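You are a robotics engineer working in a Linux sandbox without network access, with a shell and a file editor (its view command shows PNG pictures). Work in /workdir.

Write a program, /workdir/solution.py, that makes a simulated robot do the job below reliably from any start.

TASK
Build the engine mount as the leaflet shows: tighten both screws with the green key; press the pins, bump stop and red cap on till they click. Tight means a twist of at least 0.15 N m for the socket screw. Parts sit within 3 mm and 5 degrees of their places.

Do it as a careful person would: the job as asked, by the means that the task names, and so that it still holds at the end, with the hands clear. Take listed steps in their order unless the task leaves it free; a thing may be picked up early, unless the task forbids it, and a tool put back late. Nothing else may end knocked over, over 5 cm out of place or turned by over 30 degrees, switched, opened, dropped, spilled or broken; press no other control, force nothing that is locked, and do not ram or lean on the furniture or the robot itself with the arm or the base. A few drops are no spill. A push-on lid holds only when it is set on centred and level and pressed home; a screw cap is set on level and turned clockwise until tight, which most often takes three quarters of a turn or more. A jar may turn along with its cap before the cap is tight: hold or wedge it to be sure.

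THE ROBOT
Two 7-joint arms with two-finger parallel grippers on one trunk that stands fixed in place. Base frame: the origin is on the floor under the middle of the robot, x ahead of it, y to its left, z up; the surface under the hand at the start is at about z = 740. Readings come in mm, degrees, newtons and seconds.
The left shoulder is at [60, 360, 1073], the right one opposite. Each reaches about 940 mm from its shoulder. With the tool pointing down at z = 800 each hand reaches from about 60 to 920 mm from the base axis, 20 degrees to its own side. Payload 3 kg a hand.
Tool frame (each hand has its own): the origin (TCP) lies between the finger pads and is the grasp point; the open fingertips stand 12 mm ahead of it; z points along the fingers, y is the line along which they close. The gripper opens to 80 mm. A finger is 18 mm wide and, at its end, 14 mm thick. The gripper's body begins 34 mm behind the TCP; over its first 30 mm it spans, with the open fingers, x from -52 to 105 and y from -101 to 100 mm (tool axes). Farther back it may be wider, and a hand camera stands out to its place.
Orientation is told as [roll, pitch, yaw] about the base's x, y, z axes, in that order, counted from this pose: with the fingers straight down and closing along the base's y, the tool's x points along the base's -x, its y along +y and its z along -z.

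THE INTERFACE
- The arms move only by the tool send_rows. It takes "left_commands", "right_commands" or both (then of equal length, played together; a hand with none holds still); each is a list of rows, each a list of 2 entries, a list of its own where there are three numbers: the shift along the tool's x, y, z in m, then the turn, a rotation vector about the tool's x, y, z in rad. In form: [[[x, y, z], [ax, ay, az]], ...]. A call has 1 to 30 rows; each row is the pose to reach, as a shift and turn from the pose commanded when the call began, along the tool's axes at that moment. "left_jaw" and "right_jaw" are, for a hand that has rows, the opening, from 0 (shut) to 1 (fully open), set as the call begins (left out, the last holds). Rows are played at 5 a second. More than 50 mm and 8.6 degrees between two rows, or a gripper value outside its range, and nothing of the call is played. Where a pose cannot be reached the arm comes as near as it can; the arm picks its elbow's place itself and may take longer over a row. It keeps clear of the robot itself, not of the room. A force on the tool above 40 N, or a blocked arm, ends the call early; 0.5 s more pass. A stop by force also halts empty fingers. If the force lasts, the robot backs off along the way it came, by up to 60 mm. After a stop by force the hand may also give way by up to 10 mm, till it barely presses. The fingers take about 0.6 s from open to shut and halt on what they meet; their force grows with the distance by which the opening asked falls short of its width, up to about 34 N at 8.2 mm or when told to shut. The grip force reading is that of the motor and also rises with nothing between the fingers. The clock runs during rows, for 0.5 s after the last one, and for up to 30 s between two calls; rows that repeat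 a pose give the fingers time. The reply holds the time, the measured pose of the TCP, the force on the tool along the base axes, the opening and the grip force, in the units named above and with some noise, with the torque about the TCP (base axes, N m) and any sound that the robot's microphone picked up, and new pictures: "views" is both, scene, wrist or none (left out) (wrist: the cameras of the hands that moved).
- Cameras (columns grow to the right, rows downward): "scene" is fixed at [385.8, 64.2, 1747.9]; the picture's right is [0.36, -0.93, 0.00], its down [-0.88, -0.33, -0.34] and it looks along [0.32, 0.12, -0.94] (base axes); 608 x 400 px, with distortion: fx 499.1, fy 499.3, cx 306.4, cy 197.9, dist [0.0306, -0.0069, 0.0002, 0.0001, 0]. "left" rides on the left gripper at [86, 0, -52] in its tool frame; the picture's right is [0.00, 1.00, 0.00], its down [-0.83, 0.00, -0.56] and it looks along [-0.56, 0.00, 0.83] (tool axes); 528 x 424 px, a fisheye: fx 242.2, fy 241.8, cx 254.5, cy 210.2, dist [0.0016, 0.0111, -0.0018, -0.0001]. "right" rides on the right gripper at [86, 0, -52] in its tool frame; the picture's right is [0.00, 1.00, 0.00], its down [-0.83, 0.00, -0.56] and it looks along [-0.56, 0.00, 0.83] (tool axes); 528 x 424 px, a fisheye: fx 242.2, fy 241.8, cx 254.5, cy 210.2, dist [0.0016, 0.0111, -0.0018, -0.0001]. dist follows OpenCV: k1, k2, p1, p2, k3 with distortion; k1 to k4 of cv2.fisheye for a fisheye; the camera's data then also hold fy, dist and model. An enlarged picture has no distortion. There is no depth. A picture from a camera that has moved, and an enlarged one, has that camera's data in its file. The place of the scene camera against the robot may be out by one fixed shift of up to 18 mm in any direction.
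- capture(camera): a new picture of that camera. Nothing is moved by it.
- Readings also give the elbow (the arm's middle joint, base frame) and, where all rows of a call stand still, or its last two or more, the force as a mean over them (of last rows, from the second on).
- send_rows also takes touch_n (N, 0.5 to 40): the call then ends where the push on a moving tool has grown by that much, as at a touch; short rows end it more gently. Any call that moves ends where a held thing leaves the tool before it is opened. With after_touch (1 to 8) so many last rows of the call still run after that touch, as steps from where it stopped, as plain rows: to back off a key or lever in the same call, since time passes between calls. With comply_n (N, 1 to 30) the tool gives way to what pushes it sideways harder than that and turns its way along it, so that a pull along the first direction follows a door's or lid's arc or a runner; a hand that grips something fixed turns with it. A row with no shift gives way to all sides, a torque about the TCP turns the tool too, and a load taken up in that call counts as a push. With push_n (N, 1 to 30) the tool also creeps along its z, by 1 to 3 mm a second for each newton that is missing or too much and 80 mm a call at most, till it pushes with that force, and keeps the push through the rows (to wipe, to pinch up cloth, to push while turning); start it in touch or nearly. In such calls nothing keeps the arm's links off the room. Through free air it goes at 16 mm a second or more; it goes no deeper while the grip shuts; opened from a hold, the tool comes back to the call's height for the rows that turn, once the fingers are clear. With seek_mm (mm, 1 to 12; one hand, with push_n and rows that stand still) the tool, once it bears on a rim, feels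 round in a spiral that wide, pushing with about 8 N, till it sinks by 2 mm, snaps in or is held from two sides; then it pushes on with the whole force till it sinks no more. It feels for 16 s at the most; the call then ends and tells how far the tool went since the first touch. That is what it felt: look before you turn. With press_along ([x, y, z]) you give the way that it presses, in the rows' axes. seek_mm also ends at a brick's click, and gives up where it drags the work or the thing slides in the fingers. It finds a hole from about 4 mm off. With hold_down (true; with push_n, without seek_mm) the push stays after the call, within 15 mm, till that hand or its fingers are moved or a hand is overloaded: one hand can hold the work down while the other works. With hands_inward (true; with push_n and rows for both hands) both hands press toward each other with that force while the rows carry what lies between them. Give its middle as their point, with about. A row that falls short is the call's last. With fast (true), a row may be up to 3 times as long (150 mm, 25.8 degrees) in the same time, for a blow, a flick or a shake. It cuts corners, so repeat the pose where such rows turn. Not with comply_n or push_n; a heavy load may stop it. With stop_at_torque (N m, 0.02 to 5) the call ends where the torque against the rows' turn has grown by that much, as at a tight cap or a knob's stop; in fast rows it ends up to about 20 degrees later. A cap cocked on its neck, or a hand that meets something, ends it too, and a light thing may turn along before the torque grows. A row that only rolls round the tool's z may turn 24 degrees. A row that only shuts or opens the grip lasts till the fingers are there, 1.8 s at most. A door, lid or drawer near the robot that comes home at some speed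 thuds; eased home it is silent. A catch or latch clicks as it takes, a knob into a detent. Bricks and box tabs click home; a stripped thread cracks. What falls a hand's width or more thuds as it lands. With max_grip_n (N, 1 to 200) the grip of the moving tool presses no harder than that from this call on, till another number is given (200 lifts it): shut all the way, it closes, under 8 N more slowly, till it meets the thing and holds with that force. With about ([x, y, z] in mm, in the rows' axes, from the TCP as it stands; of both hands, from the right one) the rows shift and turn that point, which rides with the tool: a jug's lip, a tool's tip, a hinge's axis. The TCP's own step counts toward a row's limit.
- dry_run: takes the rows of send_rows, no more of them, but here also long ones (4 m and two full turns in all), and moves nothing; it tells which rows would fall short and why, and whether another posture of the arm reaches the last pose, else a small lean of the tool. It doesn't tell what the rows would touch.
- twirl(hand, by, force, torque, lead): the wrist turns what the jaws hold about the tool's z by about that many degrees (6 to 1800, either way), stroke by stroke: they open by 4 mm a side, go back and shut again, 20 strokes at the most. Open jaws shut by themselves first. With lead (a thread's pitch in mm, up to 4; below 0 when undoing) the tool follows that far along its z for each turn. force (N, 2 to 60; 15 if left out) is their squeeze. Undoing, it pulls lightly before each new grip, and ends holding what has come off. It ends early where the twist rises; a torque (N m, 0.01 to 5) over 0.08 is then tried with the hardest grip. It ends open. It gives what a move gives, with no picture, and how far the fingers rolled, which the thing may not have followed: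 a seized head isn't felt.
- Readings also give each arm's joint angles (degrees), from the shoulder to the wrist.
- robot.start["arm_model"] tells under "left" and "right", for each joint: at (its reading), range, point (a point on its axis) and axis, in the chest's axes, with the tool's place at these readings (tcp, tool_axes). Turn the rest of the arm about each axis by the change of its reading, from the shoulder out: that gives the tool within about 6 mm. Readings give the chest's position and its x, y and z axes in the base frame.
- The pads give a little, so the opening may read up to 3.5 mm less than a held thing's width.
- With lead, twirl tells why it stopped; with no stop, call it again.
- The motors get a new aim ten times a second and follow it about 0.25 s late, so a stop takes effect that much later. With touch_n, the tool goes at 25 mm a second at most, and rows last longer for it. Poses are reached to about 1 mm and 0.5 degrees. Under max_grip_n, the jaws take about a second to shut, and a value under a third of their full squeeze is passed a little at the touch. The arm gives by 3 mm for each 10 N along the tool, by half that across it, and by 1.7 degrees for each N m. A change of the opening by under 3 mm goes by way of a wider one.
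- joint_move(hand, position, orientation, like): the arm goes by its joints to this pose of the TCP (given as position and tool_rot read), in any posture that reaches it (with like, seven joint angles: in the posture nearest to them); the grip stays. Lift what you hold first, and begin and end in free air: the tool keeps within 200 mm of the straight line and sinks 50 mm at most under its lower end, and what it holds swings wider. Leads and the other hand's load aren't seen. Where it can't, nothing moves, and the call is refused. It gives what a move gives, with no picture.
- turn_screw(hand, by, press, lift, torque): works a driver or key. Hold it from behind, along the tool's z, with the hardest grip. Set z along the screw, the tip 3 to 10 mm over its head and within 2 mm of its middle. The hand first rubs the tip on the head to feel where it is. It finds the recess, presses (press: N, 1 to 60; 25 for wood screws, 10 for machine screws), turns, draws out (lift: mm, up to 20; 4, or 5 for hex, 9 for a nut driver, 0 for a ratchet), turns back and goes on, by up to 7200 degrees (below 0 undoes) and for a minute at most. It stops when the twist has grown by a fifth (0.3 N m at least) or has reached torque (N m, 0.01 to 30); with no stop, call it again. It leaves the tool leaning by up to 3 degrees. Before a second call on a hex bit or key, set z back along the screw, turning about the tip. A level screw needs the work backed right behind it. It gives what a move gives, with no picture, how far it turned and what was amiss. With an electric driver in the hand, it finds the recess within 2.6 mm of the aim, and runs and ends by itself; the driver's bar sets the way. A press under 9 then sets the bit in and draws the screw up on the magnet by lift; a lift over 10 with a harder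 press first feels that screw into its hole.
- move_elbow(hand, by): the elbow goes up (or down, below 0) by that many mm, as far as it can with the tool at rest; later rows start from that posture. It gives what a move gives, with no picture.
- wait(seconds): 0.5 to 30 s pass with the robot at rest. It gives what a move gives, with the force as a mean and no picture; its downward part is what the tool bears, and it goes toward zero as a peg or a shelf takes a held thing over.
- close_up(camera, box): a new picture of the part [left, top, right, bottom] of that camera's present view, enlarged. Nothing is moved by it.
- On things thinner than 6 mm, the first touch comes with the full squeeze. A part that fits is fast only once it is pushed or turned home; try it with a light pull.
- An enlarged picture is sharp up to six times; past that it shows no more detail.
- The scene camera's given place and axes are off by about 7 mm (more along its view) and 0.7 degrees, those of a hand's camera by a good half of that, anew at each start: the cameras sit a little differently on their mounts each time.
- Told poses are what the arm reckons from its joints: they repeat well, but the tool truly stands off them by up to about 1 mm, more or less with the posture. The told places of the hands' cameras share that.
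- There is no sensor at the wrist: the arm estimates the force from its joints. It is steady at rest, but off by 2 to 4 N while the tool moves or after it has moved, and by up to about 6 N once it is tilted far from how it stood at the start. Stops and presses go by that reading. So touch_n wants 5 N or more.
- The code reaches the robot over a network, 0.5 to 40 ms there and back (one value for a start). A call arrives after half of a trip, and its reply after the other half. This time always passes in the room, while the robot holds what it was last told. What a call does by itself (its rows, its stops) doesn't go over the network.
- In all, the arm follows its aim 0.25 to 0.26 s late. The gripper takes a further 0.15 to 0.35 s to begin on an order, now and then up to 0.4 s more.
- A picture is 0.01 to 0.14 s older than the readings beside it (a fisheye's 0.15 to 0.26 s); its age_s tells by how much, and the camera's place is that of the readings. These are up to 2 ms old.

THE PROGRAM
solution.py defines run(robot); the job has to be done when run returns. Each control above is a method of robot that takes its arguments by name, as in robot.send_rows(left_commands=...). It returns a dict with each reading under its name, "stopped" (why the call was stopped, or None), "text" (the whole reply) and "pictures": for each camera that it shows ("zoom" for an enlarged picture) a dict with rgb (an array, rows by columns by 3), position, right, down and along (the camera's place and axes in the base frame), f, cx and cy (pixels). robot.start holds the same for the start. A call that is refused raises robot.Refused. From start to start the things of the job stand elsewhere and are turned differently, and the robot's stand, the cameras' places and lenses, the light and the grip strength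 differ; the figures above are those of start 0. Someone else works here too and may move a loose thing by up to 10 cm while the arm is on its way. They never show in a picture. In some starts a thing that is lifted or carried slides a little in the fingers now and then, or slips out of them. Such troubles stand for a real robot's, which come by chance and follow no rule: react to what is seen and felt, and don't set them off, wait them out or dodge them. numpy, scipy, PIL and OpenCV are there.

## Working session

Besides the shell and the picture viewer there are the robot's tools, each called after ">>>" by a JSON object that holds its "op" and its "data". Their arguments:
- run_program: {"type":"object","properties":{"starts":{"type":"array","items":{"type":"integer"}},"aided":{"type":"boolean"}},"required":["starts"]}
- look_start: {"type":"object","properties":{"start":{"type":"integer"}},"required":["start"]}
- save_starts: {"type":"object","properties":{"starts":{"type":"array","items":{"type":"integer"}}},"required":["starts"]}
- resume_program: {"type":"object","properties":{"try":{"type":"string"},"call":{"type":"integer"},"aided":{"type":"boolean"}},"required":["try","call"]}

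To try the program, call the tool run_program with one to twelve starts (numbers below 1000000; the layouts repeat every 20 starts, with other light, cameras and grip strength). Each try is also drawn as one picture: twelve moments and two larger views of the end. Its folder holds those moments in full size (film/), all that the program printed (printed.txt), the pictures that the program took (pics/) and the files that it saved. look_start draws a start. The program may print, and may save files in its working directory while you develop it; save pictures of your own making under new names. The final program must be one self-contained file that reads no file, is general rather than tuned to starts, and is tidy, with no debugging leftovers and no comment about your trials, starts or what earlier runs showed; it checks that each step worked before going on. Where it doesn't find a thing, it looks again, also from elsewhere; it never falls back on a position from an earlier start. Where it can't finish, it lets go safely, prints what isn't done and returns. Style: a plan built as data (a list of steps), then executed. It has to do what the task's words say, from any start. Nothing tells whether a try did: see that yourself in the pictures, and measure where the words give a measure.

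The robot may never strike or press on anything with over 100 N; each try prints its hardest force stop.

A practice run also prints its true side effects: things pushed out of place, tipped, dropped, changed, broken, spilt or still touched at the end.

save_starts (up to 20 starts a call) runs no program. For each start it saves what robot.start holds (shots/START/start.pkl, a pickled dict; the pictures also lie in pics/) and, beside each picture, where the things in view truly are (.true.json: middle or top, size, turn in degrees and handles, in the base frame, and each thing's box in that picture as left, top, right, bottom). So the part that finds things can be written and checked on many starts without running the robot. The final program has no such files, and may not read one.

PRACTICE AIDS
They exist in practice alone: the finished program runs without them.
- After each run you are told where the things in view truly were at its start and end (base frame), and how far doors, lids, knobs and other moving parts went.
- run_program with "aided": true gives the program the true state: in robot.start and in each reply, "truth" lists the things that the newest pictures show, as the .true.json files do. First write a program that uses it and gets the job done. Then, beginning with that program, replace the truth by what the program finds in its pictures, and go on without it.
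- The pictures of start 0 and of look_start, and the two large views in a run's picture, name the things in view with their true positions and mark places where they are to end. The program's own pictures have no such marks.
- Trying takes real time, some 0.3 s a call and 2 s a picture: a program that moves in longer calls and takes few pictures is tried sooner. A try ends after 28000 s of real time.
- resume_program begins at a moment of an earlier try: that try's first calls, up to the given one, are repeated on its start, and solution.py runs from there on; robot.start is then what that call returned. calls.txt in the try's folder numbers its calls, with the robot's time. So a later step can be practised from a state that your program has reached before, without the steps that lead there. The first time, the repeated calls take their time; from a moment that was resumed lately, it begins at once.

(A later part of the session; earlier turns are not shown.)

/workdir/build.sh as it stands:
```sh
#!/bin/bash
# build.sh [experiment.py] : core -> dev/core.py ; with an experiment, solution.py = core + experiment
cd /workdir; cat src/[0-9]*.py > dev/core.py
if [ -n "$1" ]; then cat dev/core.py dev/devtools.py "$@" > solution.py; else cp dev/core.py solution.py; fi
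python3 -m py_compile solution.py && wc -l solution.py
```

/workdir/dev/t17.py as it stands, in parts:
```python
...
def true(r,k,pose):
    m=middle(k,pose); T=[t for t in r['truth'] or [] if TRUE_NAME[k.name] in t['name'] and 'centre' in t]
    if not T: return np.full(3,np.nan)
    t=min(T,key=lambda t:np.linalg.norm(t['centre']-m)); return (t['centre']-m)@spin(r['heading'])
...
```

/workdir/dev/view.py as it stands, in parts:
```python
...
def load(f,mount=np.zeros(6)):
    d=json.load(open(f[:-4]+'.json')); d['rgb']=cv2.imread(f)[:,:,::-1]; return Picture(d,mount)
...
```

```bash
cd /workdir && sed -n 400,810p src/60_job.py
```

```text
                break
        raise Trouble(f"the hands find no way to bring a {kind.name} to its seat")

    def sight(self, hand, seat, goal, stance):
        """Where a seat's mouth and the seat itself are, by its marks."""
        places, shifts = [], []
        for shape, place in seat.marks:
            mark = goal.at(place)
            picture = self.look_down_on(hand, mark.position, stance.heading, stance.lean)
            pose = search(shape, [picture], [mark], grid([7, 7, 0], 0.4), 0.5)
            pose, share = refine(shape, [picture], pose, [3, 3, 0, 0, 0, 0], 0.8)
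            note("sight", pose.position, pose.position - mark.position, share, show=(picture, shape, pose))
            if share < 0.3:
                raise Trouble(f"the seat for the {seat.kind.name} doesn't show")
            places.append(mark.position)
            shifts.append(pose.position - mark.position)
        turn = wrap(bearing(np.diff(np.add(places, shifts), axis=0)) - bearing(np.diff(places, axis=0))).sum()
        mouth = Pose(goal.position + np.mean(shifts, axis=0), spin(goal.yaw + turn))
        if seat.inner:
            pose = search(seat.inner, [picture], [goal], grid([1.5, 1.5, 0], 0.15), 0.25)
            pose, share = refine(seat.inner, [picture], pose, [2, 2, 0, 0, 0, 0], 0.3)
            note("inner", pose.position - goal.position, share, show=(picture, seat.inner, pose))
            return mouth, pose if share > 0.4 else goal
        return mouth, mouth

    def height_above(self, hand, seat, goal, thing):
        """How far above its seat a part shows."""
        kind, middle = seat.kind, goal.at(seat.depth / 2 * UP)
        frame = np.vstack([Thing(kind, pose).frame(4) for pose in (goal, goal.at(seat.depth * UP))])
        picture = hand.look(frame, self.bench.hiding(goal.position, [thing]))
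        pose = search(kind.shape, [picture], [middle], grid([0.6, 0.6, seat.depth / 2 + 2], 0.6), 0.8)
        upright = Pose(at_height(goal.position, pose.position[2]), goal.axes)
        pose, _ = refine(kind.shape, [picture], pose, [0.1, 0.1, 3, 0, 0, kind.period > 0], 1.0, upright)
        note("placed", pose.position - goal.position, agreement(kind.shape, picture, pose, 0.8), show=(picture, kind.shape, pose))
        if agreement(kind.shape, picture, pose, 0.8) < 0.3:
            raise Trouble(f"the {kind.name} doesn't show on its seat")
        return pose.position[2] - goal.position[2]

    def fit(self, seat):
        """Brings a part to its seat and home."""
        if seat.name in self.fitted:
            return
        kind, goal = seat.kind, self.fixture.pose.at(seat.place)
        sweep = THREAD_SWEEP * (kind is SCREW)
        places = stances(self.bench, Thing(kind, goal.at(seat.short * UP)), 2.5, period=kind.period, sweep=sweep)
        transfer = self.choose(kind, goal, places)
        hand, thing = self.hands[transfer.pick.side], transfer.thing
        mouth, goal = self.sight(hand, seat, goal, transfer.place)
        self.pick(thing, transfer.pick)
        self.bring(hand, mouth.at(seat.short * UP), transfer.place.heading, seat.depth - seat.short + 3, sweep)
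        for _ in range(3):
            seat.finish(self, hand, goal.at(seat.short * UP))
            stance = replace(transfer.place, heading=hand.heading)
            self.let_go(hand)
            height = 0 if kind.peg else self.height_above(hand, seat, goal, thing)
            if height < seat.short + 3:
                thing.pose = goal.at(seat.short * UP * (kind is SCREW))
                self.fitted[seat.name] = thing
                return
            thing.pose.position = goal.outward(height * UP)
            self.grasp(thing, stance)
        raise Trouble(f"the {kind.name} doesn't stay down")

    def slide_home(self, hand, goal, beyond=1.5):
        """Lowers the held thing all the way, feeling for the way in wherever it sticks."""
        for attempt in range(5):
            hand.lower(goal.position - beyond * UP, 8, straight=attempt > 0)
            if hand.load_pose.position[2] < goal.position[2] + 1.8:
                return
            hand.feel_in(9 + 2 * attempt, 3 + attempt // 2)
        raise Trouble(f"the {hand.load.kind.name} doesn't go down")

    def press_home(self, hand, goal):
        """Presses the held part in till it clicks."""
        hand.sounds.clear()
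        hand.lower(goal.position, 8)
        if hand.load_pose.position[2] > goal.position[2] + 6:
            hand.feel_in(9)
        for force, beyond in ((25, 10), (36, 18)):
            if "snap" not in hand.sounds:
                hand.lower(goal.position - beyond * UP, force, straight=True)
        if "snap" not in hand.sounds:
            raise Trouble(f"the {hand.load.kind.name} didn't click")
        hand.move(hand.tcp)

    def start_thread(self, hand, goal):
        """Sets the held screw into its post and turns it with the fingers till a light pull shows that it has caught."""
        heading = hand.heading
        hand.lower(goal.position + 2 * UP, 8, straight=True)
        if hand.load_pose.position[2] > goal.position[2] + 3.5:
            hand.feel_in(8)
        hand.move(hand.tcp_for(goal.position + 2 * UP))
        for attempt in range(4):
            hand.lower(goal.position - 5 * UP, 7, straight=True)
            if hand.load_pose.position[2] > goal.position[2] + 1.2:
                hand.feel_in(8)
            resting = hand.load_pose.position
            hand.turn_load(resting - (2 + attempt) * UP, np.linspace(heading, heading - THREAD_SWEEP, 5))
            pressed = hand.tcp
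            hand.move(pressed + 4 * UP, step=3, rest=2)
            note("pull", hand.tcp - pressed, resting - goal.position, hand=hand)
            if hand.tcp[2] < pressed[2] + 1.8:
                hand.move(pressed)
                return
            hand.turn_load(resting + UP, np.linspace(heading - THREAD_SWEEP, heading, 5))
        raise Trouble("the screw's thread doesn't catch")

    # ------------------------------------------------------------ the key

    def take_key(self):
        """Takes the key so that it has long strokes over both screws."""
        key, screws = self.standing_key(), [thing for thing in self.fitted.values() if thing.kind is SCREW]

        def rating(stance):
            ranges = [stroke_range(stance.side, screw.pose.outward((HANDLE + 2) * UP), stance.lean) for screw in screws]
            strokes = [(high - low - 9) // 60 + min(comfort, 1.5) for low, high, comfort in ranges]
            return min(strokes, default=0) + min(stance.worth, 0.6)

        stance = max(ways_to_take(self.bench, key).values(), key=rating, default=None)
        if stance is None:
            raise Trouble("the hands find no way to take the key")
        self.pick(key, stance)
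        return self.hands[stance.side]

    def sight_socket(self, hand, screw, bore):
        """Measures where a screw's head is and how its socket stands; bore is where the screw comes to sit."""
        picture = hand.look(screw.frame(7))
        for start, reach in ((screw.pose.position, [3, 3, 0]), (bore + 4 * UP, [1.2, 1.2, 4.5])):
            pose = search(head_shape, [picture], [Pose(start)], grid(reach, 0.3), 0.4)
            pose, _ = refine(head_shape, [picture], pose, [2, 2, 0, 0, 0, 0], 0.6)
            share = agreement(head_shape, picture, pose)
            note("socket", pose.position, pose.position - bore, share, wrap(socket_turn(picture, pose.outward(8 * UP)) - screw.pose.yaw, 60), show=(picture, head_shape, pose))
            if share > 0.35 and np.linalg.norm((pose.position - bore)[:2]) < 3.5:
                screw.pose = Pose(pose.position, spin(socket_turn(picture, pose.outward(8 * UP))))
                return
        raise Trouble("the screw's head doesn't show")

    def enter_socket(self, hand, screw, bore, high, misses):
        """Sets the key into a screw's socket, at a heading that leaves a long stroke; tells whether it went in."""
        def matching():
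            return high - (high - hand.heading - screw.pose.yaw + hand.load_pose.yaw + 90) % 60

        hand.turn_load(screw.pose.outward(25 * UP), np.linspace(hand.heading, matching(), 9), step=6, turn=8)
        hand.recentre()
        self.check_load(hand)
        if misses:
            hand.turn_load(screw.pose.outward(25 * UP), [hand.heading], step=6)
            self.sight_socket(hand, screw, bore)
        top, heading, lean = screw.pose.outward(8 * UP), matching(), upright_lean(hand.held)
        hand.move(hand.tcp_for(top + 4 * UP, heading, lean), heading, lean, step=5, turn=5, rest=2)
        hand.recentre()
        hand.lower(top - (SOCKET_DEPTH + 2.5) * UP, 7, step=4)
        if misses > 1 and hand.load_pose.position[2] > top[2] - 3:
            hand.feel_in(8)
        return abs(hand.load_pose.position[2] - top[2] + SOCKET_DEPTH + 0.5) < 3

    def draw_key(self, hand):
        """Takes the twist off the key and draws it straight up, rocking it if it sticks."""
        tip = hand.load_pose.position
        for turn in (5, -3, 6, -3):
            hand.turn_load(hand.load_pose.position, [hand.heading + turn])
            if not hand.move(hand.tcp_for(tip + 9 * UP), step=4, touch_n=14):
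                return
            note("STUCK", hand.load_pose.position - tip, hand=hand)
        raise Trouble("the key sticks in the socket")

    def tighten(self, seat):
        """Turns a screw down with the key, stroke by stroke, till it is seated and the twist has risen twice running."""
        hand = self.key_holder() or self.take_key()
        screw, bore = self.fitted[seat.name], self.fixture.pose.outward(seat.place)
        _, high, _ = stroke_range(hand.side, screw.pose.outward((HANDLE + 2) * UP), hand.lean)
        self.travel(hand, hand.tcp_for(screw.pose.outward(25 * UP), high - 30), high - 30, hand.lean,
                    travel_height(KEY, hand.hold, hand.lean))
        self.sight_socket(hand, screw, bore)
        misses = 0
        for _ in range(70):
            low, high, _ = stroke_range(hand.side, screw.pose.outward((HANDLE + 2) * UP), hand.lean)
            if not self.enter_socket(hand, screw, bore, high, misses):
                misses += 1
                note("MISS", misses, hand.load_pose.position - screw.pose.position)
                self.draw_key(hand)
                if misses > 6:
                    raise Trouble("the key doesn't go into the socket")
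                continue
            misses, first, start = 0, hand.heading, hand.load_pose.position
            axis = at_height(screw.pose.position, start[2])
            tight = hand.turn_load(axis - 1.5 * UP, np.linspace(first, low, 13), stop_at_torque=0.35)
            end = hand.load_pose.position
            height = screw.pose.position[2] - THREAD_PITCH * max(first - hand.heading - 6, 0) / 360
            height += 0.3 * (end[2] + SOCKET_DEPTH - 8 - height)
            note("stroke", tight, first, hand.heading, hand.lean, start - axis, end - axis, end[2] + SOCKET_DEPTH - 8, height, hand.reading("moment"), hand.force)
            tight = tight and hand.turn_load(end - UP, hand.heading - np.arange(2, 25, 2), turn=2, stop_at_torque=0.4)
            screw.pose = Pose(at_height(axis, max(height, bore[2] - 0.5)), spin(hand.load_pose.yaw + 96))
            self.draw_key(hand)
            if tight and height < bore[2] + 2.2:
                note("tight", height - bore[2], hand=hand)
                return
        raise Trouble("the screw doesn't come tight")

    def return_key(self):
        """Sets the key into its stand as it stood, unless it is there."""
        if self.key_holder():
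            self.put_back(self.key_holder(), self.key_home)
        key = self.standing_key()
        if np.linalg.norm(key.pose.position - self.key_home.position) > 8:
            places = stances(self.bench, Thing(KEY, self.key_home), 2.5, [key])
            transfer = best_transfer(key, self.key_home, ways_to_take(self.bench, key), places)
            if not transfer.thing:
                raise Trouble("the hands find no way to bring the key to its stand")
            self.carry(transfer)

    # ------------------------------------------------------------ when something goes wrong

    def put_back(self, hand, goal=None):
        """Sets the held thing down at a goal, or else where it came from."""
        goal = goal or hand.load.pose
        heading, _ = self.stance_for_load(hand, goal, bearing(goal.position - SHOULDER[hand.side]) + 180)
        self.set_down(hand, goal, heading)

    def empty(self, hand):
        """Puts back what a hand holds, or else lets it down on a free spot however it lies in the fingers."""
        if hand.holds():
            with contextlib.suppress(Trouble):
                self.put_back(hand)
        if hand.holds():
            spot = next(self.bench.free_spots(hand.load, hand.tcp), hand.tool).position
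            height = travel_height(hand.load.kind, hand.hold, hand.lean)
            with contextlib.suppress(Trouble):
                self.travel(hand, at_height(spot, height), hand.heading, hand.lean, height)
                hand.move(at_height(hand.aim, TABLE + 15), step=5, touch_n=8)
            hand.grip(hand.hold.width + 10)
        hand.load = None

    def seek(self, kind, points):
        """The thing of a kind that shows best near one of these points, in close looks from three sides."""
        best, least = None, 0.45
        for point in itertools.islice(points, 6):
            pictures = [self.look_down_on(self.hands["left" if point[1] + aside > 0 else "right"], point, 180, 0,
                                          25 + 1.6 * kind.size, np.array([-60 * (aside != 0), aside, 0]))
                        for aside in (0, 100, -100)]
            thing, share = fit_fallen(kind, pictures, point, self.bench.things)
            for picture in pictures * (thing is not None):
                note("seek", kind.name, point, share, thing.pose.position, thing.pose.tilt, bearing(thing.pose.axes[:, 2]), thing.lowest(), show=(picture, kind.shape, thing.pose))
            if share > least:
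                best, least = thing, share
            if share > 0.65:
                break
        return best

    def homes(self, thing):
        """The poses at which a thing may stand ready."""
        if thing.kind is KEY:
            return [self.key_home, self.key_home.spun(180)]
        if thing.kind.peg:
            return [Pose(hole) for hole in self.empty_holes()]
        near = (thing.pose.position + self.fixture.pose.position) / 2 - [120, 0, 0]
        return list(itertools.islice(self.bench.free_spots(thing, near), 12))

    def homeward(self, fallen, homes):
        picks = ways_to_take(self.bench, fallen).values()
        return max([Transfer(0)] + [best_turnover(self.bench, fallen, picks, home) for home in homes],
                   key=lambda transfer: transfer.worth)

    def turnover(self, thing, fallen):
        """The transfer that stands a fallen thing where it belongs, or else lays it in the open, nearer to that."""
        kind, homes = thing.kind, [Thing(thing.kind, home) for home in self.homes(thing)]
        best = self.homeward(fallen, homes)
        if best.worth > 0.25:
            return best
        fallen.kind.grips += tuple(rough_grips(fallen))
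        picks, least = ways_to_take(self.bench, fallen).values(), best.worth + 0.1 * (best.worth > 0)
        near = np.array([700, np.clip(thing.pose.position[1], -200, 200), TABLE])
        spots = itertools.islice(self.bench.free_spots(Thing(replace(kind, period=0), thing.pose), near), 8)
        tilts = [rest for rest in kind.rests if 40 < rest < thing.pose.tilt - 20] + [thing.pose.tilt]
        for tilt, spot, toward in itertools.product(tilts, spots, range(0, 360, 45)):
            waist = spot.position + spin(toward) @ [kind.waist - (kind.height - kind.peg) / 2, 0, 0]
            lying = as_it_lies(Thing(kind, resting(kind, waist, toward, tilt)))
            detour = best_turnover(self.bench, fallen, picks, lying)
            if detour.worth > least:
                worth = min(detour.worth, max(self.homeward(lying, homes).worth, 0.05 if tilt == tilts[-1] else 0.3))
                best, least = (detour, worth) if worth > least else (best, least)
            if least >= 0.3:
                break
        return best

    def set_right(self, thing, pictures):
        """Takes a thing that was found anew into account, and moves it if it doesn't stand ready; tells whether it did."""
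        kind, place = thing.kind, thing.pose.position
        ready = [home.position for home in self.homes(thing)] if kind.peg or kind is KEY else [at_height(place, TABLE)]
        ready = [home for home in ready if np.linalg.norm(home - place) < 2.5 and thing.pose.tilt < 6]
        fallen = Thing(kind, Pose(at_height(place, ready[0][2]), spin(thing.pose.yaw))) if ready else as_it_lies(thing)
        self.bench.things.append(fallen)
        self.bench.map_clutter(pictures)
        if not ready:
            transfer = self.turnover(thing, fallen)
            if not transfer.thing and self.clear_way(fallen):
                transfer = self.turnover(thing, fallen)
            note("turnover", kind.name, transfer.worth, transfer.pick, transfer.place, transfer.short, transfer.goal and (transfer.goal.pose.position, transfer.goal.kind is kind))
            if not transfer.thing:
                raise Trouble(f"the hands find no way to take the fallen {kind.name}")
            hand, goal = self.hands[transfer.pick.side], transfer.goal
            self.pick(fallen, transfer.pick)
            hand.load, hand.held = Thing(goal.kind, goal.pose), regarded(hand.held, fallen.kind, goal.kind)
            hand.hold = replace(goal.kind.grips[0], width=hand.hold.width, slack=hand.hold.slack)
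            self.set_down(hand, goal.pose, transfer.place.heading, transfer.short)
            if self.loose(KEY):
                self.return_key()
        return not ready

    def retrieve(self):
        """Looks at the table anew, and closely at whatever is not where it was left; tells whether it moved something."""
        known, pictures = self.loose(*PARTS), self.corrected(self.overview())
        self.survey(pictures)
        strange = [thing for thing in self.loose(*PARTS) if all(
            other.kind is not thing.kind or np.linalg.norm(other.pose.position - thing.pose.position) > 5 for other in known)]
        for kind in (KEY, *PARTS):
            doubted = [thing for thing in strange if thing.kind is kind]
            self.bench.things = [thing for thing in self.bench.things if thing not in doubted]
            for _ in range(self.wanted(kind) - len(self.loose(kind))):
                doubt = doubted.pop(0) if doubted else None
                spots = new_spots(kind, self.first_edges, edge_maps(pictures, self.bench.things), self.holes,
                                  self.fitted.values())
                thing = self.seek(kind, itertools.chain([doubt.pose.position + 10 * UP] if doubt else [], spots)) or doubt
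                if thing and self.set_right(thing, pictures):
                    return True
        return False

    def recover(self):
        """Empties the hands, and sets right whatever has fallen."""
        for hand in self.hands.values():
            self.empty(hand)
        for _ in range(6 if self.first_edges else 0):
            if not self.retrieve():
                break

    def carry_out(self, step):
        """Does a step, and tries again after any trouble; tells whether it is done."""
        for attempt in range(5):
            try:
                if attempt:
                    self.recover()
                step.action(self, *step.arguments)
                return True
            except (Trouble, self.robot.Refused) as trouble:
                print(f"{step.name}: {trouble}")
                note("TROUBLE", trouble)
        return False

    def withdraw(self):
        """Lets go of anything that is still held, and takes the hands away."""
        for hand in self.hands.values():
            with contextlib.suppress(Trouble, self.robot.Refused):
                self.empty(hand)
                self.park(hand)


# ---------------------------------------------------------------- the plan

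@dataclass
class Step:
    name: str
    action: object
    arguments: tuple = ()


def on_each_post(name, kind, height, short=0.0):
    rise = POST_TOP - height
    return [Seat(f"{name} {number}", kind, post + height * UP, [(post_shape, rise * UP)], rise, Job.slide_home, short)
            for number, post in enumerate(POSTS, 1)]


def on_both_posts(kind, height):
    marks = [(post_shape, post + (POST_TOP - height) * UP) for post in POSTS]
    return Seat(kind.name, kind, height * UP, marks, POST_TOP - height, Job.slide_home)


def in_deck(name, kind, hole):
    return Seat(name, kind, hole + 30 * UP, [(hole_shape, 0 * UP)], kind.peg, Job.press_home)


THREAD_SWEEP = 30
UNDER_ARM = [*on_each_post("lower ring", RING, 20, short=6), *on_each_post("bush", BUSH, 30)]
STACK = [on_both_posts(ARM, 30), *on_each_post("upper ring", RING, 62), on_both_posts(PLATE, POST_TOP)]
SCREWS = [Seat(f"screw {number}", SCREW, post + (POST_TOP + 5) * UP, [(hole_shape, 0 * UP)], SCREW.peg, Job.start_thread, 7, bore_shape)
          for number, post in enumerate(POSTS, 1)]
ON_DECK = [*(in_deck(f"pin {number}", PIN, hole) for number, hole in enumerate(PIN_HOLES, 1)),
           in_deck(STOP.name, STOP, STOP_HOLE), Seat(CAP.name, CAP, STUD + 30 * UP, [(stud_shape, 16 * UP)], 16, Job.press_home)]
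SEATS = UNDER_ARM + STACK + SCREWS + ON_DECK

PLAN = [
    Step("find the parts", Job.set_out),
    *(Step(f"fit the {seat.name}", Job.fit, (seat,)) for seat in UNDER_ARM),
    Step("make room for the cast arm", Job.make_room),
    *(Step(f"fit the {seat.name}", Job.fit, (seat,)) for seat in STACK + SCREWS),
    *(Step(f"tighten {seat.name}", Job.tighten, (seat,)) for seat in SCREWS),
    Step("put the key back", Job.return_key),
    *(Step(f"press on the {seat.name}", Job.fit, (seat,)) for seat in ON_DECK),
    Step("leave the key in its stand", Job.return_key),
]


def run(robot):
    job, steps = Job(robot), list(PLAN)
    while steps and job.carry_out(steps[0]):
        steps.pop(0)
    job.withdraw()
    print("not done: " + "; ".join(step.name for step in steps) if steps else "the engine mount is built")
```

```bash
cd /workdir && cat dev/devtools.py dev/full.py dev/e23.py dev/t36.py dev/lg.sh dev/ed.py dev/off.py dev/view.py; ls runs | tail -20
```

```text
import pickle, time
np.set_printoptions(precision=2, suppress=True, linewidth=200)
def rep(h, tag=''):
    L=h.reply
    extra={k:v for k,v in L.items() if k not in('text','pictures','time_s','truth','chest position','chest axes') and not k.startswith(('left_','right_')) and v and 'allow' not in k}
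    print(f"{tag} {h.side[0]} t={L['time_s']} p={h.tcp} e={np.round(h.tcp-h.aim,1)} r={np.round(Rotation.from_matrix(h.axes@h.aim_axes.T).as_rotvec(degrees=True),1)} F={h.force} M={h.reading('moment')} w={h.width} g={h.reading('finger_force')} q={np.round(h.reading('joint angles')).astype(int)}",extra or '')
def go(h,p,c,t,**kw):
    return h.follow(route(h.side,[*h.aim,h.heading,h.lean],[*p,c,t],False),**kw)
def things(r):
    t=r['truth']
    return t['things'] if isinstance(t,dict) else t
def cube(p,r): return np.array(p)+np.array(list(itertools.product([-1,1],repeat=3)))*r
def snap(pic,name,shape=None,pose=None,gain=1.3):
    im=np.clip(pic.rgb[:,:,::-1]*gain,0,255).astype(np.uint8).copy()
    if shape is not None:
        e=visible_edges(shape,pic,pose)
        for u,v in pic.project(pose.outward(e[:,:3])): cv2.circle(im,(int(u*16),int(v*16)),12,(0,0,255),-1,cv2.LINE_AA,4)
    cv2.imwrite(name+'.png',im)
import os, sys, io, traceback
SHOWN=[0]; NCALL=[0]; NPIC=[0]; TRUTH=[None]
def fmt(a):
    if isinstance(a,(float,np.floating)): return f'{a:.2f}'
    if isinstance(a,Stance): return f'<{a.side[0]} c{a.heading:.0f} t{a.lean:.0f} w{a.grip.width:.0f} tip{a.grip.tip} turn{a.grip.turn} {a.worth:.2f}>'
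    return str(a)
def flat(p): return (p.position,p.axes)
TRUE_NAME={'ring':'ring','bush':'bush','cast arm':'mount arm','plate':'plate','screw':'screw','pin':'pin','bump stop':'bump','cap':'cap','key':'key'}
def middle(kind,pose):
    if kind.inner: kind,pose=KINDS[kind.name],pose.carrying(kind.inner)
    return pose.outward([-24.5*(kind is ARM),0,(kind.height-kind.peg)/2])
def note(*a,show=None,hand=None,text=False,bench=None,state=None):
    s=' '.join(fmt(x) for x in a)
    if show is not None:
        SHOWN[0]+=1; p=show[0]; s+=f' #{SHOWN[0]}'
        rec=dict(n=SHOWN[0],tag=a[0],pic=NPIC[0]-1,call=NCALL[0],data={k:v for k,v in p.data.items() if k!='rgb'},cam=(p.position,p.axes),blocks=[(flat(b[0]),b[1],b[2]) for b in p.blocks],
                 tint=p.table_tint,pose=flat(show[2]),edges=show[2].outward(visible_edges(show[1],p,show[2])[:,:3]).astype(np.float32),truth=TRUTH[0])
        if state is not None:
            h=state; k=h.load.kind; rec.update(kind=k.name,tool=flat(h.tool),held=flat(h.held),grip=k.grips.index(h.hold) if h.hold in k.grips else 0,heading=h.heading,lean=h.lean,width=h.width,side=h.side,finger_offset=h.finger_offset)
            m=middle(k,h.load_pose); T=[t for t in TRUTH[0] or [] if TRUE_NAME[k.name] in t['name'] and 'centre' in t]
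            if T:
                t=min(T,key=lambda t:np.linalg.norm(t['centre']-m)); s+=f" TRUE {(t['centre']-m)@spin(h.heading)} tilt {t.get('tilt')} vs {h.load_pose.tilt:.0f}"
        pickle.dump(rec,open('looks.pkl','ab'))
    if hand is not None:
        L=hand.reply; extra={k:v for k,v in L.items() if k not in('text','pictures','time_s','truth','chest position','chest axes','stopped') and not k.startswith(('left_','right_')) and v and 'allow' not in k}
        s+=f" | p={hand.tcp} F={hand.force} M={hand.reading('moment')} w={hand.width} q={np.round(hand.reading('joint angles')).astype(int)} "+' '.join(f'{k[:30]}: {str(v)[:(400 if text else 40)]}' for k,v in extra.items())
    if bench is not None:
        im=np.dstack([np.clip(bench.clutter*2,0,255),bench.bare*90,np.max([t.clearance(CELLS)<=0 for t in bench.things],axis=0)*255]).astype(np.uint8)
        SHOWN[0]+=1; cv2.imwrite(f'v{SHOWN[0]:03d}_map.png',im[::-1,::-1])
    open('log.txt','a').write(f'[{NCALL[0]}] '+s+'\n')
class Counted:
    def __init__(s,r): s.r=r; s.start=r.start; s.Refused=r.Refused
    def __getattr__(s,n):
        f=getattr(s.r,n)
        def g(**k):
            NCALL[0]+=1; r=f(**k)
            if n=='close_up': NPIC[0]+=1; TRUTH[0]=things(r) if r.get('truth') else None
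            for key in r:
                if ('sound' in key or 'hear' in key) and r[key]: note('SOUND',key,r[key])
            st=r.get('stopped')
            if st and not any(w in st for w in ('as much as was asked','bears again','amount asked')): note('STOP',st)
            return r
        return g
KINDS={k.name:k for k in (FIXTURE,TRAY,STAND,KEY,RING,BUSH,ARM,PLATE,SCREW,PIN,STOP,CAP)}
def save(job,name):
    def plain(o,memo):
        if isinstance(o,Kind): return ('@kind',o.name)
        if isinstance(o,Counted): return ('@robot',)
        if type(o).__name__ in ('Job','Hand','Thing','Pose','Bench','Grip','Stance'):
            if id(o) not in memo:
                memo[id(o)]=m=['@obj',type(o).__name__,None]; m[2]={k:plain(v,memo) for k,v in o.__dict__.items()}
            return memo[id(o)]
        if isinstance(o,dict): return {k:plain(v,memo) for k,v in o.items() if k!='pictures'}
        if isinstance(o,list): return [plain(v,memo) for v in o]
        return o
    pickle.dump((plain(job,{}),NCALL[0]),open(name,'wb'))
def restore(name,robot):
    memo={}
    def real(o):
        if isinstance(o,tuple) and len(o) and isinstance(o[0],str) and o[0]=='@kind': return KINDS[o[1]]
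        if isinstance(o,tuple) and len(o) and isinstance(o[0],str) and o[0]=='@robot': return robot
        if isinstance(o,list) and len(o) and isinstance(o[0],str) and o[0]=='@obj':
            if id(o) not in memo:
                memo[id(o)]=x=object.__new__(globals()[o[1]]); x.__dict__.update({k:real(v) for k,v in o[2].items()})
            return memo[id(o)]
        if isinstance(o,dict): return {k:real(v) for k,v in o.items()}
        if isinstance(o,list): return [real(v) for v in o]
        return o
    j,NCALL[0]=pickle.load(open(name,'rb')); return real(j)
def steps(job,first=0,last=99):
    for i,step in list(enumerate(PLAN))[first:last]:
        if i: save(job,f'state{i}.pkl')
        note('== STEP',i,step.name,'t',max(h.reply['time_s'] for h in job.hands.values()),'cpu',round(time.process_time()),time.strftime('%H:%M:%S'))
        try:
            if not job.carry_out(step): print('FAILED',i,step.name); note('FAILED'); break
        except Exception:
            note(traceback.format_exc()); print(traceback.format_exc()[-600:]); return
    else: save(job,f'state{i+1}.pkl')
    if last==99: job.withdraw()
    note('== END')
def run(robot):
    steps(Job(Counted(robot)))
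def drop(job,kind,rng):
    seat=[s for s in SEATS if s.kind is (SCREW if kind is KEY else kind)][int(rng.integers(2))*(kind in (SCREW,PIN,BUSH,RING))]
    goal=job.fixture.pose.at(seat.place)
    opts=[(t,s) for t in job.loose(kind) for s in ways_to_take(job.bench,t).values()]
    if not opts: note('no way',kind.name); return
    thing,st=max(opts,key=lambda o:o[1].worth-.01*abs(o[1].lean-20)-o[1].grip.drawback); hand=job.hands[st.side]; p0=thing.pose.position.copy()
    job.pick(thing,st); h=travel_height(kind,hand.hold,hand.lean); hand.move(at_height(hand.aim,h),step=25)
    way=(goal.position-p0)*[1,1,0]
    if kind in (CAP,BUSH):
        share=rng.uniform(0,.3); hand.move(hand.aim+share*way,lean=hand.lean-25); hand.move(hand.aim-(h-TABLE-85)*UP); hand.move(hand.aim,lean=hand.lean-0,opening=st.grip.width+8,rest=6)
    else:
        share=rng.uniform(0,.7); hand.move(hand.aim+share*way,rest=0); hand.move(hand.aim+unit(way)*50,step=15,opening=st.grip.width+8,rest=6)
    hand.move(at_height(hand.aim,980)); hand.grip(0,5)
    return hand,p0+share*way
def report(job,kind,hand,at):
    hand.look(hand.aim+CUBE*[400,400,0]-240*UP)
    return [(np.round(t['centre']).astype(int).tolist(),t.get('tilt')) for t in TRUTH[0] or [] if TRUE_NAME[kind.name] in t['name'] and 'centre' in t and 'leaf' not in t['name']]
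ORDER=(PIN,CAP,SCREW,BUSH,STOP,KEY,RING,PLATE,ARM)
def run(robot):
    job=Job(Counted(robot)); job.set_out(); save(job,'state1.pkl')
    seed=int(abs(job.fixture.pose.position).sum()*100); rng=np.random.default_rng(seed)
    for i in range(COUNT):
        kind=ORDER[(seed+i)%len(ORDER)]
        try:
            r=drop(job,kind,rng)
            if not r: continue
            T=report(job,kind,*r); note('== DROPPED',kind.name,T,time.strftime('%H:%M:%S')); print('dropped',kind.name,T,'call',NCALL[0]); save(job,f'state{i+2}.pkl')
        except (Trouble,robot.Refused) as e:
            note('TROUBLE in drop',kind.name,e); print('in drop',e)
        def check(job):
            if len(job.loose(kind))<job.wanted(kind): raise Trouble('missing')
        try:
            for attempt in range(3):
                try:
                    job.recover(); check(job); print('  ready',[t.pose.position.round().tolist() for t in job.loose(kind)]); break
                except (Trouble,robot.Refused) as e: note('TROUBLE',e); print('  ',e)
            else: break
        except Exception:
            note(traceback.format_exc()); print(traceback.format_exc()[-500:]); return
    job.withdraw()
COUNT=3
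from view import *
ims=[]
for s in range(20):
    st=pickle.load(open(f'/workdir/shots/{s}/start.pkl','rb')); p=Picture(st['pictures']['right'])
    y=np.arange(-1200,-500,2.)
    a=np.stack(np.meshgrid(np.arange(0,200,4.),y,[0.],indexing='ij'),-1)[:,:,0]
    b=np.stack(np.meshgrid(np.arange(540,740,4.),y,[740.],indexing='ij'),-1)[:,:,0]
    im=np.clip(np.vstack([p.sample(p.project(a)),p.sample(p.project(b))])[:,:,::-1]*1.4,0,255).astype(np.uint8).copy()
    for k in range(0,350,50): cv2.line(im,(k,45),(k,55),(0,0,255),1); cv2.putText(im,str(-1200+2*k)[1:],(k+2,44),0,.33,(0,255,255),1)
    cv2.putText(im,str(s),(2,14),0,.5,(255,255,0),1); ims.append(im)
sheet(ims,3)
#!/bin/bash
# lg.sh run pattern : compact log
grep -v -e "clutter" -e "gripped" /workdir/runs/$1/log.txt | sed -e 's/ q=\[[^]]*\]//; s/ M=\[[^]]*\]//; s/stopped in row.*//; s/  */ /g; s/\[ /[/g; s/ \]/]/g' | cut -c1-${2:-170}
def sub(path, old, new, count=1):
    path='/workdir/src/'+path if not path.startswith('/') else path
    s=open(path).read(); assert s.count(old)==count, (path, old, s.count(old))
    open(path,'w').write(s.replace(old,new))
def between(path, start, end, new):
    path='/workdir/src/'+path if not path.startswith('/') else path
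    s=open(path).read(); assert s.count(start)==1,(start,s.count(start)); i=s.index(start); j=s.index(end,i+1) if end else len(s)
    open(path,'w').write(s[:i]+new+s[j:])
from view import *
exec(open('/workdir/dev/devtools.py').read())
import core
def note(*a,**k): print(*(fmt(x) for x in a))
core.note=note
def state(run,n): return restore(f'/workdir/runs/{run}/state{n}.pkl',None)
import sys; sys.path.insert(0,'/workdir/dev')
from core import *
import pickle, json, glob
np.set_printoptions(precision=2,suppress=True,linewidth=200)
def load(f,mount=np.zeros(6)):
    d=json.load(open(f[:-4]+'.json')); d['rgb']=cv2.imread(f)[:,:,::-1]; return Picture(d,mount)
def top(pic,c,half,z,step,grid=10,gain=1):
    c=np.array(c,float)[:2]; half=np.array(half)*np.ones(2)
    x,y=np.meshgrid(np.arange(c[0]-half[0],c[0]+half[0],step),np.arange(c[1]-half[1],c[1]+half[1],step),indexing='ij'); px=pic.project(np.stack([x,y,0*x+z],-1)); im,ok=pic.sample(px),pic.covers(px); im=np.clip(im*ok[...,None]*gain,0,255).astype(np.uint8)[:,:,::-1].copy()
    if grid:
        for a in np.arange(-(half[0]//grid)*grid,half[0],grid):
            for b in np.arange(-(half[1]//grid)*grid,half[1],grid):
                cv2.circle(im,(int(round((b+half[1])/step)),int(round((a+half[0])/step))),1 if (a or b) else 3,(0,0,255),-1)
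    return im
def sheet(ims,cols,out='/workdir/tmp/a.png',sc=1):
    ims=[cv2.resize(i,None,fx=sc,fy=sc,interpolation=cv2.INTER_AREA if sc<1 else cv2.INTER_CUBIC) if sc!=1 else i for i in ims]
    h=max(i.shape[0] for i in ims); w=max(i.shape[1] for i in ims); rows=(len(ims)+cols-1)//cols
    M=np.zeros((rows*h,cols*w,3),np.uint8)
    for k,i in enumerate(ims): M[k//cols*h:k//cols*h+i.shape[0],k%cols*w:k%cols*w+i.shape[1]]=i
    cv2.imwrite(out,M)
def bgr(pic,gain=1): return np.clip(pic.rgb[:,:,::-1]*gain,0,255).astype(np.uint8).copy()
def draw(pic,shape,pose,im=None,col=(0,0,255),sc=1,gain=1):
    if im is None: im=cv2.resize(bgr(pic,gain),None,fx=sc,fy=sc,interpolation=cv2.INTER_CUBIC)
    e=visible_edges(shape,pic,pose)
    for u,v in pic.project(pose.outward(e[:,:3])): cv2.circle(im,(int(round(((u+.5)*sc-.5)*16)),int(round(((v+.5)*sc-.5)*16))),12,col,-1,cv2.LINE_AA,4)
    return im
def pfit(make,x0,pics,reach=1.0,show=None):
    """fit free parameters of an edge model make(x,eye) in world coordinates"""
    x=np.array(x0,float); I=Pose(np.zeros(3))
    for sh in (1,1,.6,.4,.3,.3):
        M=[]
        for p in pics:
            e=make(x,p.position); n=len(e); ok=p.sees(e[:,:3])
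            w=max(sh*reach/pixel_size(p,e[0,:3]),1.5)
            f,nr,cl=nearest_edges(p,I,e,w); M.append((p,f,nr,cl*ok/w,x.copy()))
        def res(y):
            return np.concatenate([dot(f-p.project(make(y,p.position)[:,:3]),nr)*cl*2 for p,f,nr,cl,_ in M]+[(y-x0)*.02])
        r=least_squares(res,x,loss='cauchy',f_scale=.5); x=r.x
    return x
def circ(c,r,sign=0,n=60):
    a=np.arange(n)*2*np.pi/n; z=0*a
    return np.column_stack([c[0]+r*np.cos(a),c[1]+r*np.sin(a),c[2]+z,-np.sin(a),np.cos(a),z,z+sign])
def seg(a,b,sign=0,n=30):
    a,b=np.array(a,float),np.array(b,float); s=np.linspace(.05,.95,n)[:,None]
    return np.column_stack([a+(b-a)*s,np.tile([*unit(b-a),sign],(n,1))])
033_start32
033_start33
033_start35
033_start36
033_start40
033_start43
033_start44
033_start45
033_start54
033_start59
034_start61
034_start63
034_start66
034_start67
034_start69
035_start1
035_start2
035_start3
035_start6
036_start1
```

```bash
cd /workdir && cp -r src bak/src_g && ./build.sh && cd dev && python3 t36.py && cd .. && python3 - <<'E'
import json,glob
for s in range(20):
    t=json.load(open(glob.glob(f'/workdir/shots/{s}/pics/*scene.true.json')[0]))
    T=t['things'] if isinstance(t,dict) else t
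    f=[x for x in T if 'foot' in x['name']]
    print(s,[(x['name'],x.get('centre')) for x in f][:1], end=' | ')
E
```

```text
2180 solution.py
0 [] | 1 [] | 2 [] | 3 [] | 4 [('mount foot', [818.0, -160.0, 782.0])] | 5 [('mount foot', [818.0, -110.0, 782.0])] | 6 [] | 7 [] | 8 [] | 9 [] | 10 [] | 11 [] | 12 [] | 13 [] | 14 [] | 15 [] | 16 [] | 17 [] | 18 [] | 19 [] | 
```

View /workdir/tmp/a.png

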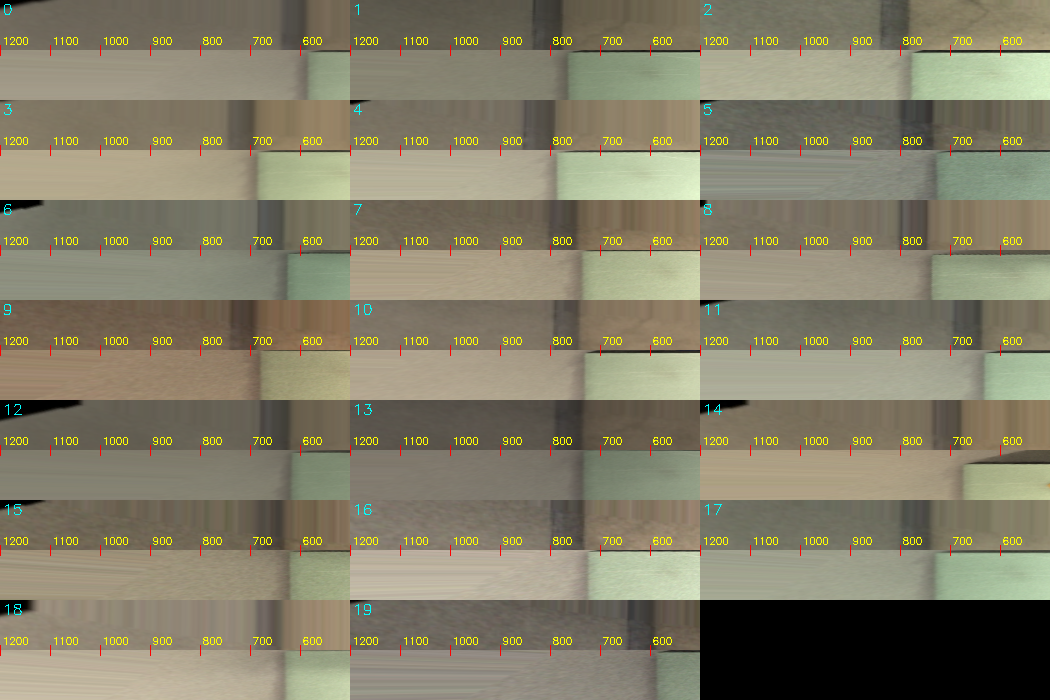

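```bash
cd /workdir && ls runs/033_start32 | head -30; sed -n '100,104p' runs/033_start32/calls.txt | cut -c1-300; cat dev/kin.py | head -40; cat runs/036_start1/printed.txt | cut -c1-260 | head -40
```

```text
calls.txt
film
film.png
log.txt
looks.pkl
pics
printed.txt
solution.py
state1.pkl
state10.pkl
state11.pkl
state12.pkl
state13.pkl
state14.pkl
state15.pkl
state16.pkl
state17.pkl
state18.pkl
state19.pkl
state2.pkl
state20.pkl
state3.pkl
state4.pkl
state5.pkl
state6.pkl
state7.pkl
state8.pkl
state9.pkl
v001_map.png
v009_map.png
100 212.1 s send_rows
101 213.4 s wait
102 213.4 s close_up
103 220.0 s send_rows
104 223.0 s send_rows
import numpy as np
Z=np.array([0,0,1.])
def unit(v): return v/np.linalg.norm(v,axis=-1,keepdims=True)
def dot(a,b): return (a*b).sum(-1)
def axes(c,t):
    c,t=np.broadcast_arrays(np.radians(c),np.radians(t))
    u=np.stack([np.cos(c),np.sin(c),0*c],-1); ct,st=np.cos(t)[...,None],np.sin(t)[...,None]
    x=u*ct+Z*st; z=u*st-Z*ct
    return np.stack([x,np.cross(z,x),z],-1)
def posture(hand,p,c,t):
    p=np.asarray(p,float); c=np.asarray(c,float)
    if hand=='left': p=p*[1,-1,1]; c=360-c
    R=axes(c,t); x,z=R[...,0],R[...,2]
    P=p-[60,-360,1073]-207*z
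    f=unit(P*[1,1,0])+0.3*Z; x6=unit(f-dot(f,z)[...,None]*z)
    for i in range(12):
        W=P-88*x6; r=np.linalg.norm(W,axis=-1); u=unit(W*[1,1,0])
        el=np.arcsin(W[...,2]/r)-np.arccos(np.clip((r*r+392.8**2-326.6**2)/(2*r*392.8),-1,1))-np.radians(12.1)
        f=u*np.cos(el)[...,None]+Z*np.sin(el)[...,None]
        x6=unit(x6+2*(f-dot(f,z)[...,None]*z))
    q6=np.degrees(np.arctan2(dot(f,x6),dot(f,z)))
    e=np.cross(Z,u); y6=np.cross(x6,z)
    q5=np.degrees(np.arctan2(dot(np.cross(e,y6),f),dot(e,y6)))
    q7=np.degrees(np.arctan2(dot(np.cross(-x6,x),z),dot(-x6,x)))
    g=np.degrees(np.arctan2(u[...,1],u[...,0]))+180-c
    q7=g+(q7-g+180)%360-180
    return r,q5,q6,q7
if __name__=='__main__':
    np.set_printoptions(precision=0,suppress=True,linewidth=200)
    for a in [('right',[600,-130,900],375,30),('left',[520,170,1000],90,-50),('right',[560,-200,950],270,0),('right',[745,-480,810],270,0),('right',[700,-370,860],360,30)]:
        print(a,np.array(posture(*a)))
    def show(hand,p,ts):
        az=np.degrees(np.arctan2(p[1]+360,p[0]-60)); print('p',p,'D',round(np.hypot(p[1]+360,p[0]-60)),'az',round(az))
        cs=np.arange(60,420,10)
        for t in ts:
            r,q5,q6,q7=posture(hand,p,cs,t)
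            print(f'{t:4d}',''.join('R' if a>710 else 'S' if b<15 else '7' if not -200<d<110 else '5' if abs(e)>110 else '.' for a,b,d,e in zip(r,q6,q7,q5)))
    print('     '+''.join(f'{c:<6d}' for c in range(60,420,60)))
    for p in ([868,-14,910],[868,-106,910],[908,-280,835],[818,86,910],[818,-6,910],[858,-180,835],[818,-114,910],[818,-206,910],[858,-380,835]): show('right',p,[-45,-40,-35,-30,-20,-10,0])
    for p in ([868,-14,790],[818,-6,790],[818,-206,790],[714,-385,770],[600,-100,760],[906,-114,775]): show('right',p,[0,10,20,30,40])
[650, 430, 1050, 180, 0] [0.2 0.  0.2] elbow [ 191.  368. 1372.] q [  3   9 -10 110   2  61  -8] model [ -7   9   0 110   0  61  -7] t 2.7 
[700, 330, 900, 300, 10] [-0.3  0.  -0.4] elbow [ 272.  321. 1319.] q [ 16  27 -16 110  24  40 104] model [  1  26   0 111  14  39 111] t 7.0 
    raised [-0.4  0.2 -0.3] elbow [ 271.  322. 1319.] q [ 16  27 -16 110  24  40 104] model [  1  26   0 111  14  39 111] t 7.9 
[650, 430, 1050, 180, 0] [ 0.  -0.7  0.3] elbow [ 190.  369. 1372.] q [  2   9  -9 110   2  61  -8] model [ -7   9   0 110   0  61  -7] t 12.2 
[620, 300, 900, -20, 20] [ 0.7 -0.4  0. ] elbow [ 216.  380. 1359.] q [ -20   15   25  138   -2   10 -195] model [   8   13    0  137   22   11 -213] t 18.7 
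    raised [ 0.5 -0.2  0. ] elbow [ 216.  380. 1359.] q [ -20   15   25  138   -2   10 -195] model [   8   13    0  137   22   11 -213] t 19.5 
[650, 430, 1050, 180, 0] [ 0.3 -0.2 -0.5] elbow [ 191.  368. 1372.] q [  3   9 -10 110   2  61  -8] model [ -7   9   0 110   0  61  -7] t 26.1 
[760, 330, 900, 315, 50] [ 0.  -0.4  0.4] elbow [ 296.  357. 1298.] q [  2  32  -3 106  88  34  60] model [ -1  32   0 106  87  33  60] t 31.0 
[720, 330, 900, 50, -40] [ 0.3  0.2 -0.7] elbow [ 349.  440. 1203.] q [ -23   53   27   69    8   89 -133] model [  -6   50    0   68   27   92 -142] t 40.2 
    raised [ 0.2 -0.9 -0.2] elbow [ 351.  418. 1210.] q [ -16   51   16   69   16   90 -137] model [  -6   50    0   68   27   92 -142] t 41.3 
[650, 430, 1050, 180, 0] [ 0.  -0.9  0. ] elbow [ 190.  372. 1373.] q [ -2   9  -5 110   1  61  -8] model [ -7   9   0 110   0  61  -7] t 46.0 
[640, 100, 900, 250, 0] [-0.2 -0.7 -0.7] elbow [ 255.  266. 1318.] q [ 27  27  -3 108   1  45  93] model [ 24  27   0 108   0  45  94] t 48.9 
[850, 100, 900, -40, 30] [-0.3  0.2 -0.7] elbow [ 374.  376. 1161.] q [ -14   64   46   72  -42   33 -186] model [  18   52    0   73   24   28 -221] t 58.6 
    raised [ 0.2 -0.8 -0.1] elbow [ 360.  317. 1195.] q [   3   54   20   74   -5   27 -205] model [  18   52    0   73   24   28 -221] t 60.1 
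rot: [0.1, 29.9, 140.0]
left_contact_force: [0.5, 0.8, -1.5]
left_moment: [-0.3, 0.15, 0.21]
left_width: 80.0
left_finger_force: 0.1
left_joint angles: [2.8, 54.2, 20.2, 73.9, -4.7, 26.8, -205.4]
left_elbow: [360.0, 316.9, 1194.9]
left hand out of reach, approached as far as the arm can: row 1
right_position: [508.9, -317.0, 1094.1]
right_tool_rot: [0.0, 0.1, -0.1]
right_contact_force: [1.6, 0.2, -1.3]
right_moment: [0.02, 0.24, -0.05]
right_width: 80.0
right_finger_force: 0.0
right_joint angles: [0.8, -17.7, 4.3, 134.2, 1.5, 63.6, 4.4]
right_elbow: [42.1, -353.8, 1399.1]
chest position: [-0.2, -0.2, 1072.8]
chest axes: [[1.0, -0.0001, 0.0001], [0.0001, 1.0, 0.0001], [-0.0001, -0.0001, 1.0]]
far [-188.    -0.5   -0.9] elbow [ 376.  279. 1063.] q [  10   78   19   28   -6   48 -208] model [  12   77    0   27   18   50 -216] t 61.5 
['left hand out of reach, approached as far as the arm can'] _tool_rot: [0.0, 0.1, -0.1]
right_contact_force: [0.9, 0.7, -0.8]
right_moment: [-0.11, 0.13, 0.0]
right_width: 80.0
right_finger_force: 0.0
right_joint angles: [0.8, -17.7, 4.3, 134.2, 1.5, 63.5, 4.4]
right_elbow: [42.1, -353.8, 1399.1]
```

```bash
cd /workdir && python3 - <<'E'
import json,glob,numpy as np
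for s in range(20):
    T={}
    for f in glob.glob(f'/workdir/shots/{s}/pics/*.true.json'):
        t=json.load(open(f)); t=t['things'] if isinstance(t,dict) else t
        for x in t: T[x['name'],tuple(x.get('centre') or x.get('top') or ())]=x
    L=[(n,c) for n,c in T if c and any(k in n for k in('ring','bush','mount arm','plate','red cap','cap')) ]
    print(s,[(n[:6],int(c[0]),int(c[1])) for n,c in sorted(L,key=lambda e:e[1][1])][:3],[(n,c) for n,c in T if 'key' in n][:1])
E
```

```text
0 [('ribbed', 628, -232), ('red th', 803, -155), ('mount ', 737, -17)] [('green t-handle key', (858.0, -180.0, 792.0))]
1 [('red th', 751, -480), ('ribbed', 615, -341), ('cast m', 659, -130)] [('green t-handle key', (858.0, -380.0, 792.0))]
2 [('red th', 809, -550), ('ribbed', 684, -268), ('rubber', 733, -119)] []
3 [('ribbed', 630, -257), ('cast m', 671, -63), ('rubber', 788, 98)] [('green t-handle key', (858.0, -280.0, 792.0))]
4 [('ribbed', 624, -410), ('cast m', 620, -95), ('red th', 736, -26)] [('green t-handle key', (858.0, -380.0, 792.0))]
5 [('red th', 900, -329), ('ribbed', 616, -266), ('cast m', 666, -85)] [('green t-handle key', (858.0, -330.0, 792.0))]
6 [('red th', 860, -311), ('ribbed', 620, -223), ('mount ', 731, -80)] [('green t-handle key', (858.0, -230.0, 792.0))]
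7 [('ribbed', 622, -279), ('cast m', 670, -65), ('red th', 753, -46)] [('green t-handle key', (858.0, -330.0, 792.0))]
8 [('ribbed', 756, -480), ('red th', 622, -237), ('cast m', 629, -119)] []
9 [('mount ', 809, -252), ('ribbed', 622, -207), ('rubber', 722, -62)] [('green t-handle key', (858.0, -280.0, 792.0))]
10 [('ribbed', 631, -443), ('rubber', 739, -124), ('cast m', 609, -63)] []
11 [('ribbed', 643, -210), ('cast m', 658, 14), ('mount ', 594, 124)] []
12 [('ribbed', 601, -250), ('cast m', 671, -33), ('rubber', 659, 84)] [('green t-handle key', (858.0, -230.0, 792.0))]
13 [('ribbed', 611, -384), ('cast m', 637, -87), ('red th', 722, 54)] []
14 [('ribbed', 721, -453), ('red th', 718, -224), ('cast m', 706, -97)] []
15 [('ribbed', 822, -365), ('red th', 589, -171), ('cast m', 669, -20)] [('green t-handle key', (858.0, -230.0, 792.0))]
16 [('ribbed', 619, -371), ('cast m', 630, -116), ('mount ', 742, -94)] [('green t-handle key', (858.0, -330.0, 792.0))]
17 [('red th', 840, -491), ('ribbed', 615, -236), ('cast m', 659, -80)] [('green t-handle key', (858.0, -330.0, 792.0))]
18 [('ribbed', 832, -394), ('red th', 706, -58), ('cast m', 659, 56)] [('green t-handle key', (858.0, -230.0, 792.0))]
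19 [('ribbed', 589, -225), ('red th', 671, -65), ('cast m', 673, 70)] [('green t-handle key', (858.0, -180.0, 792.0))]
```

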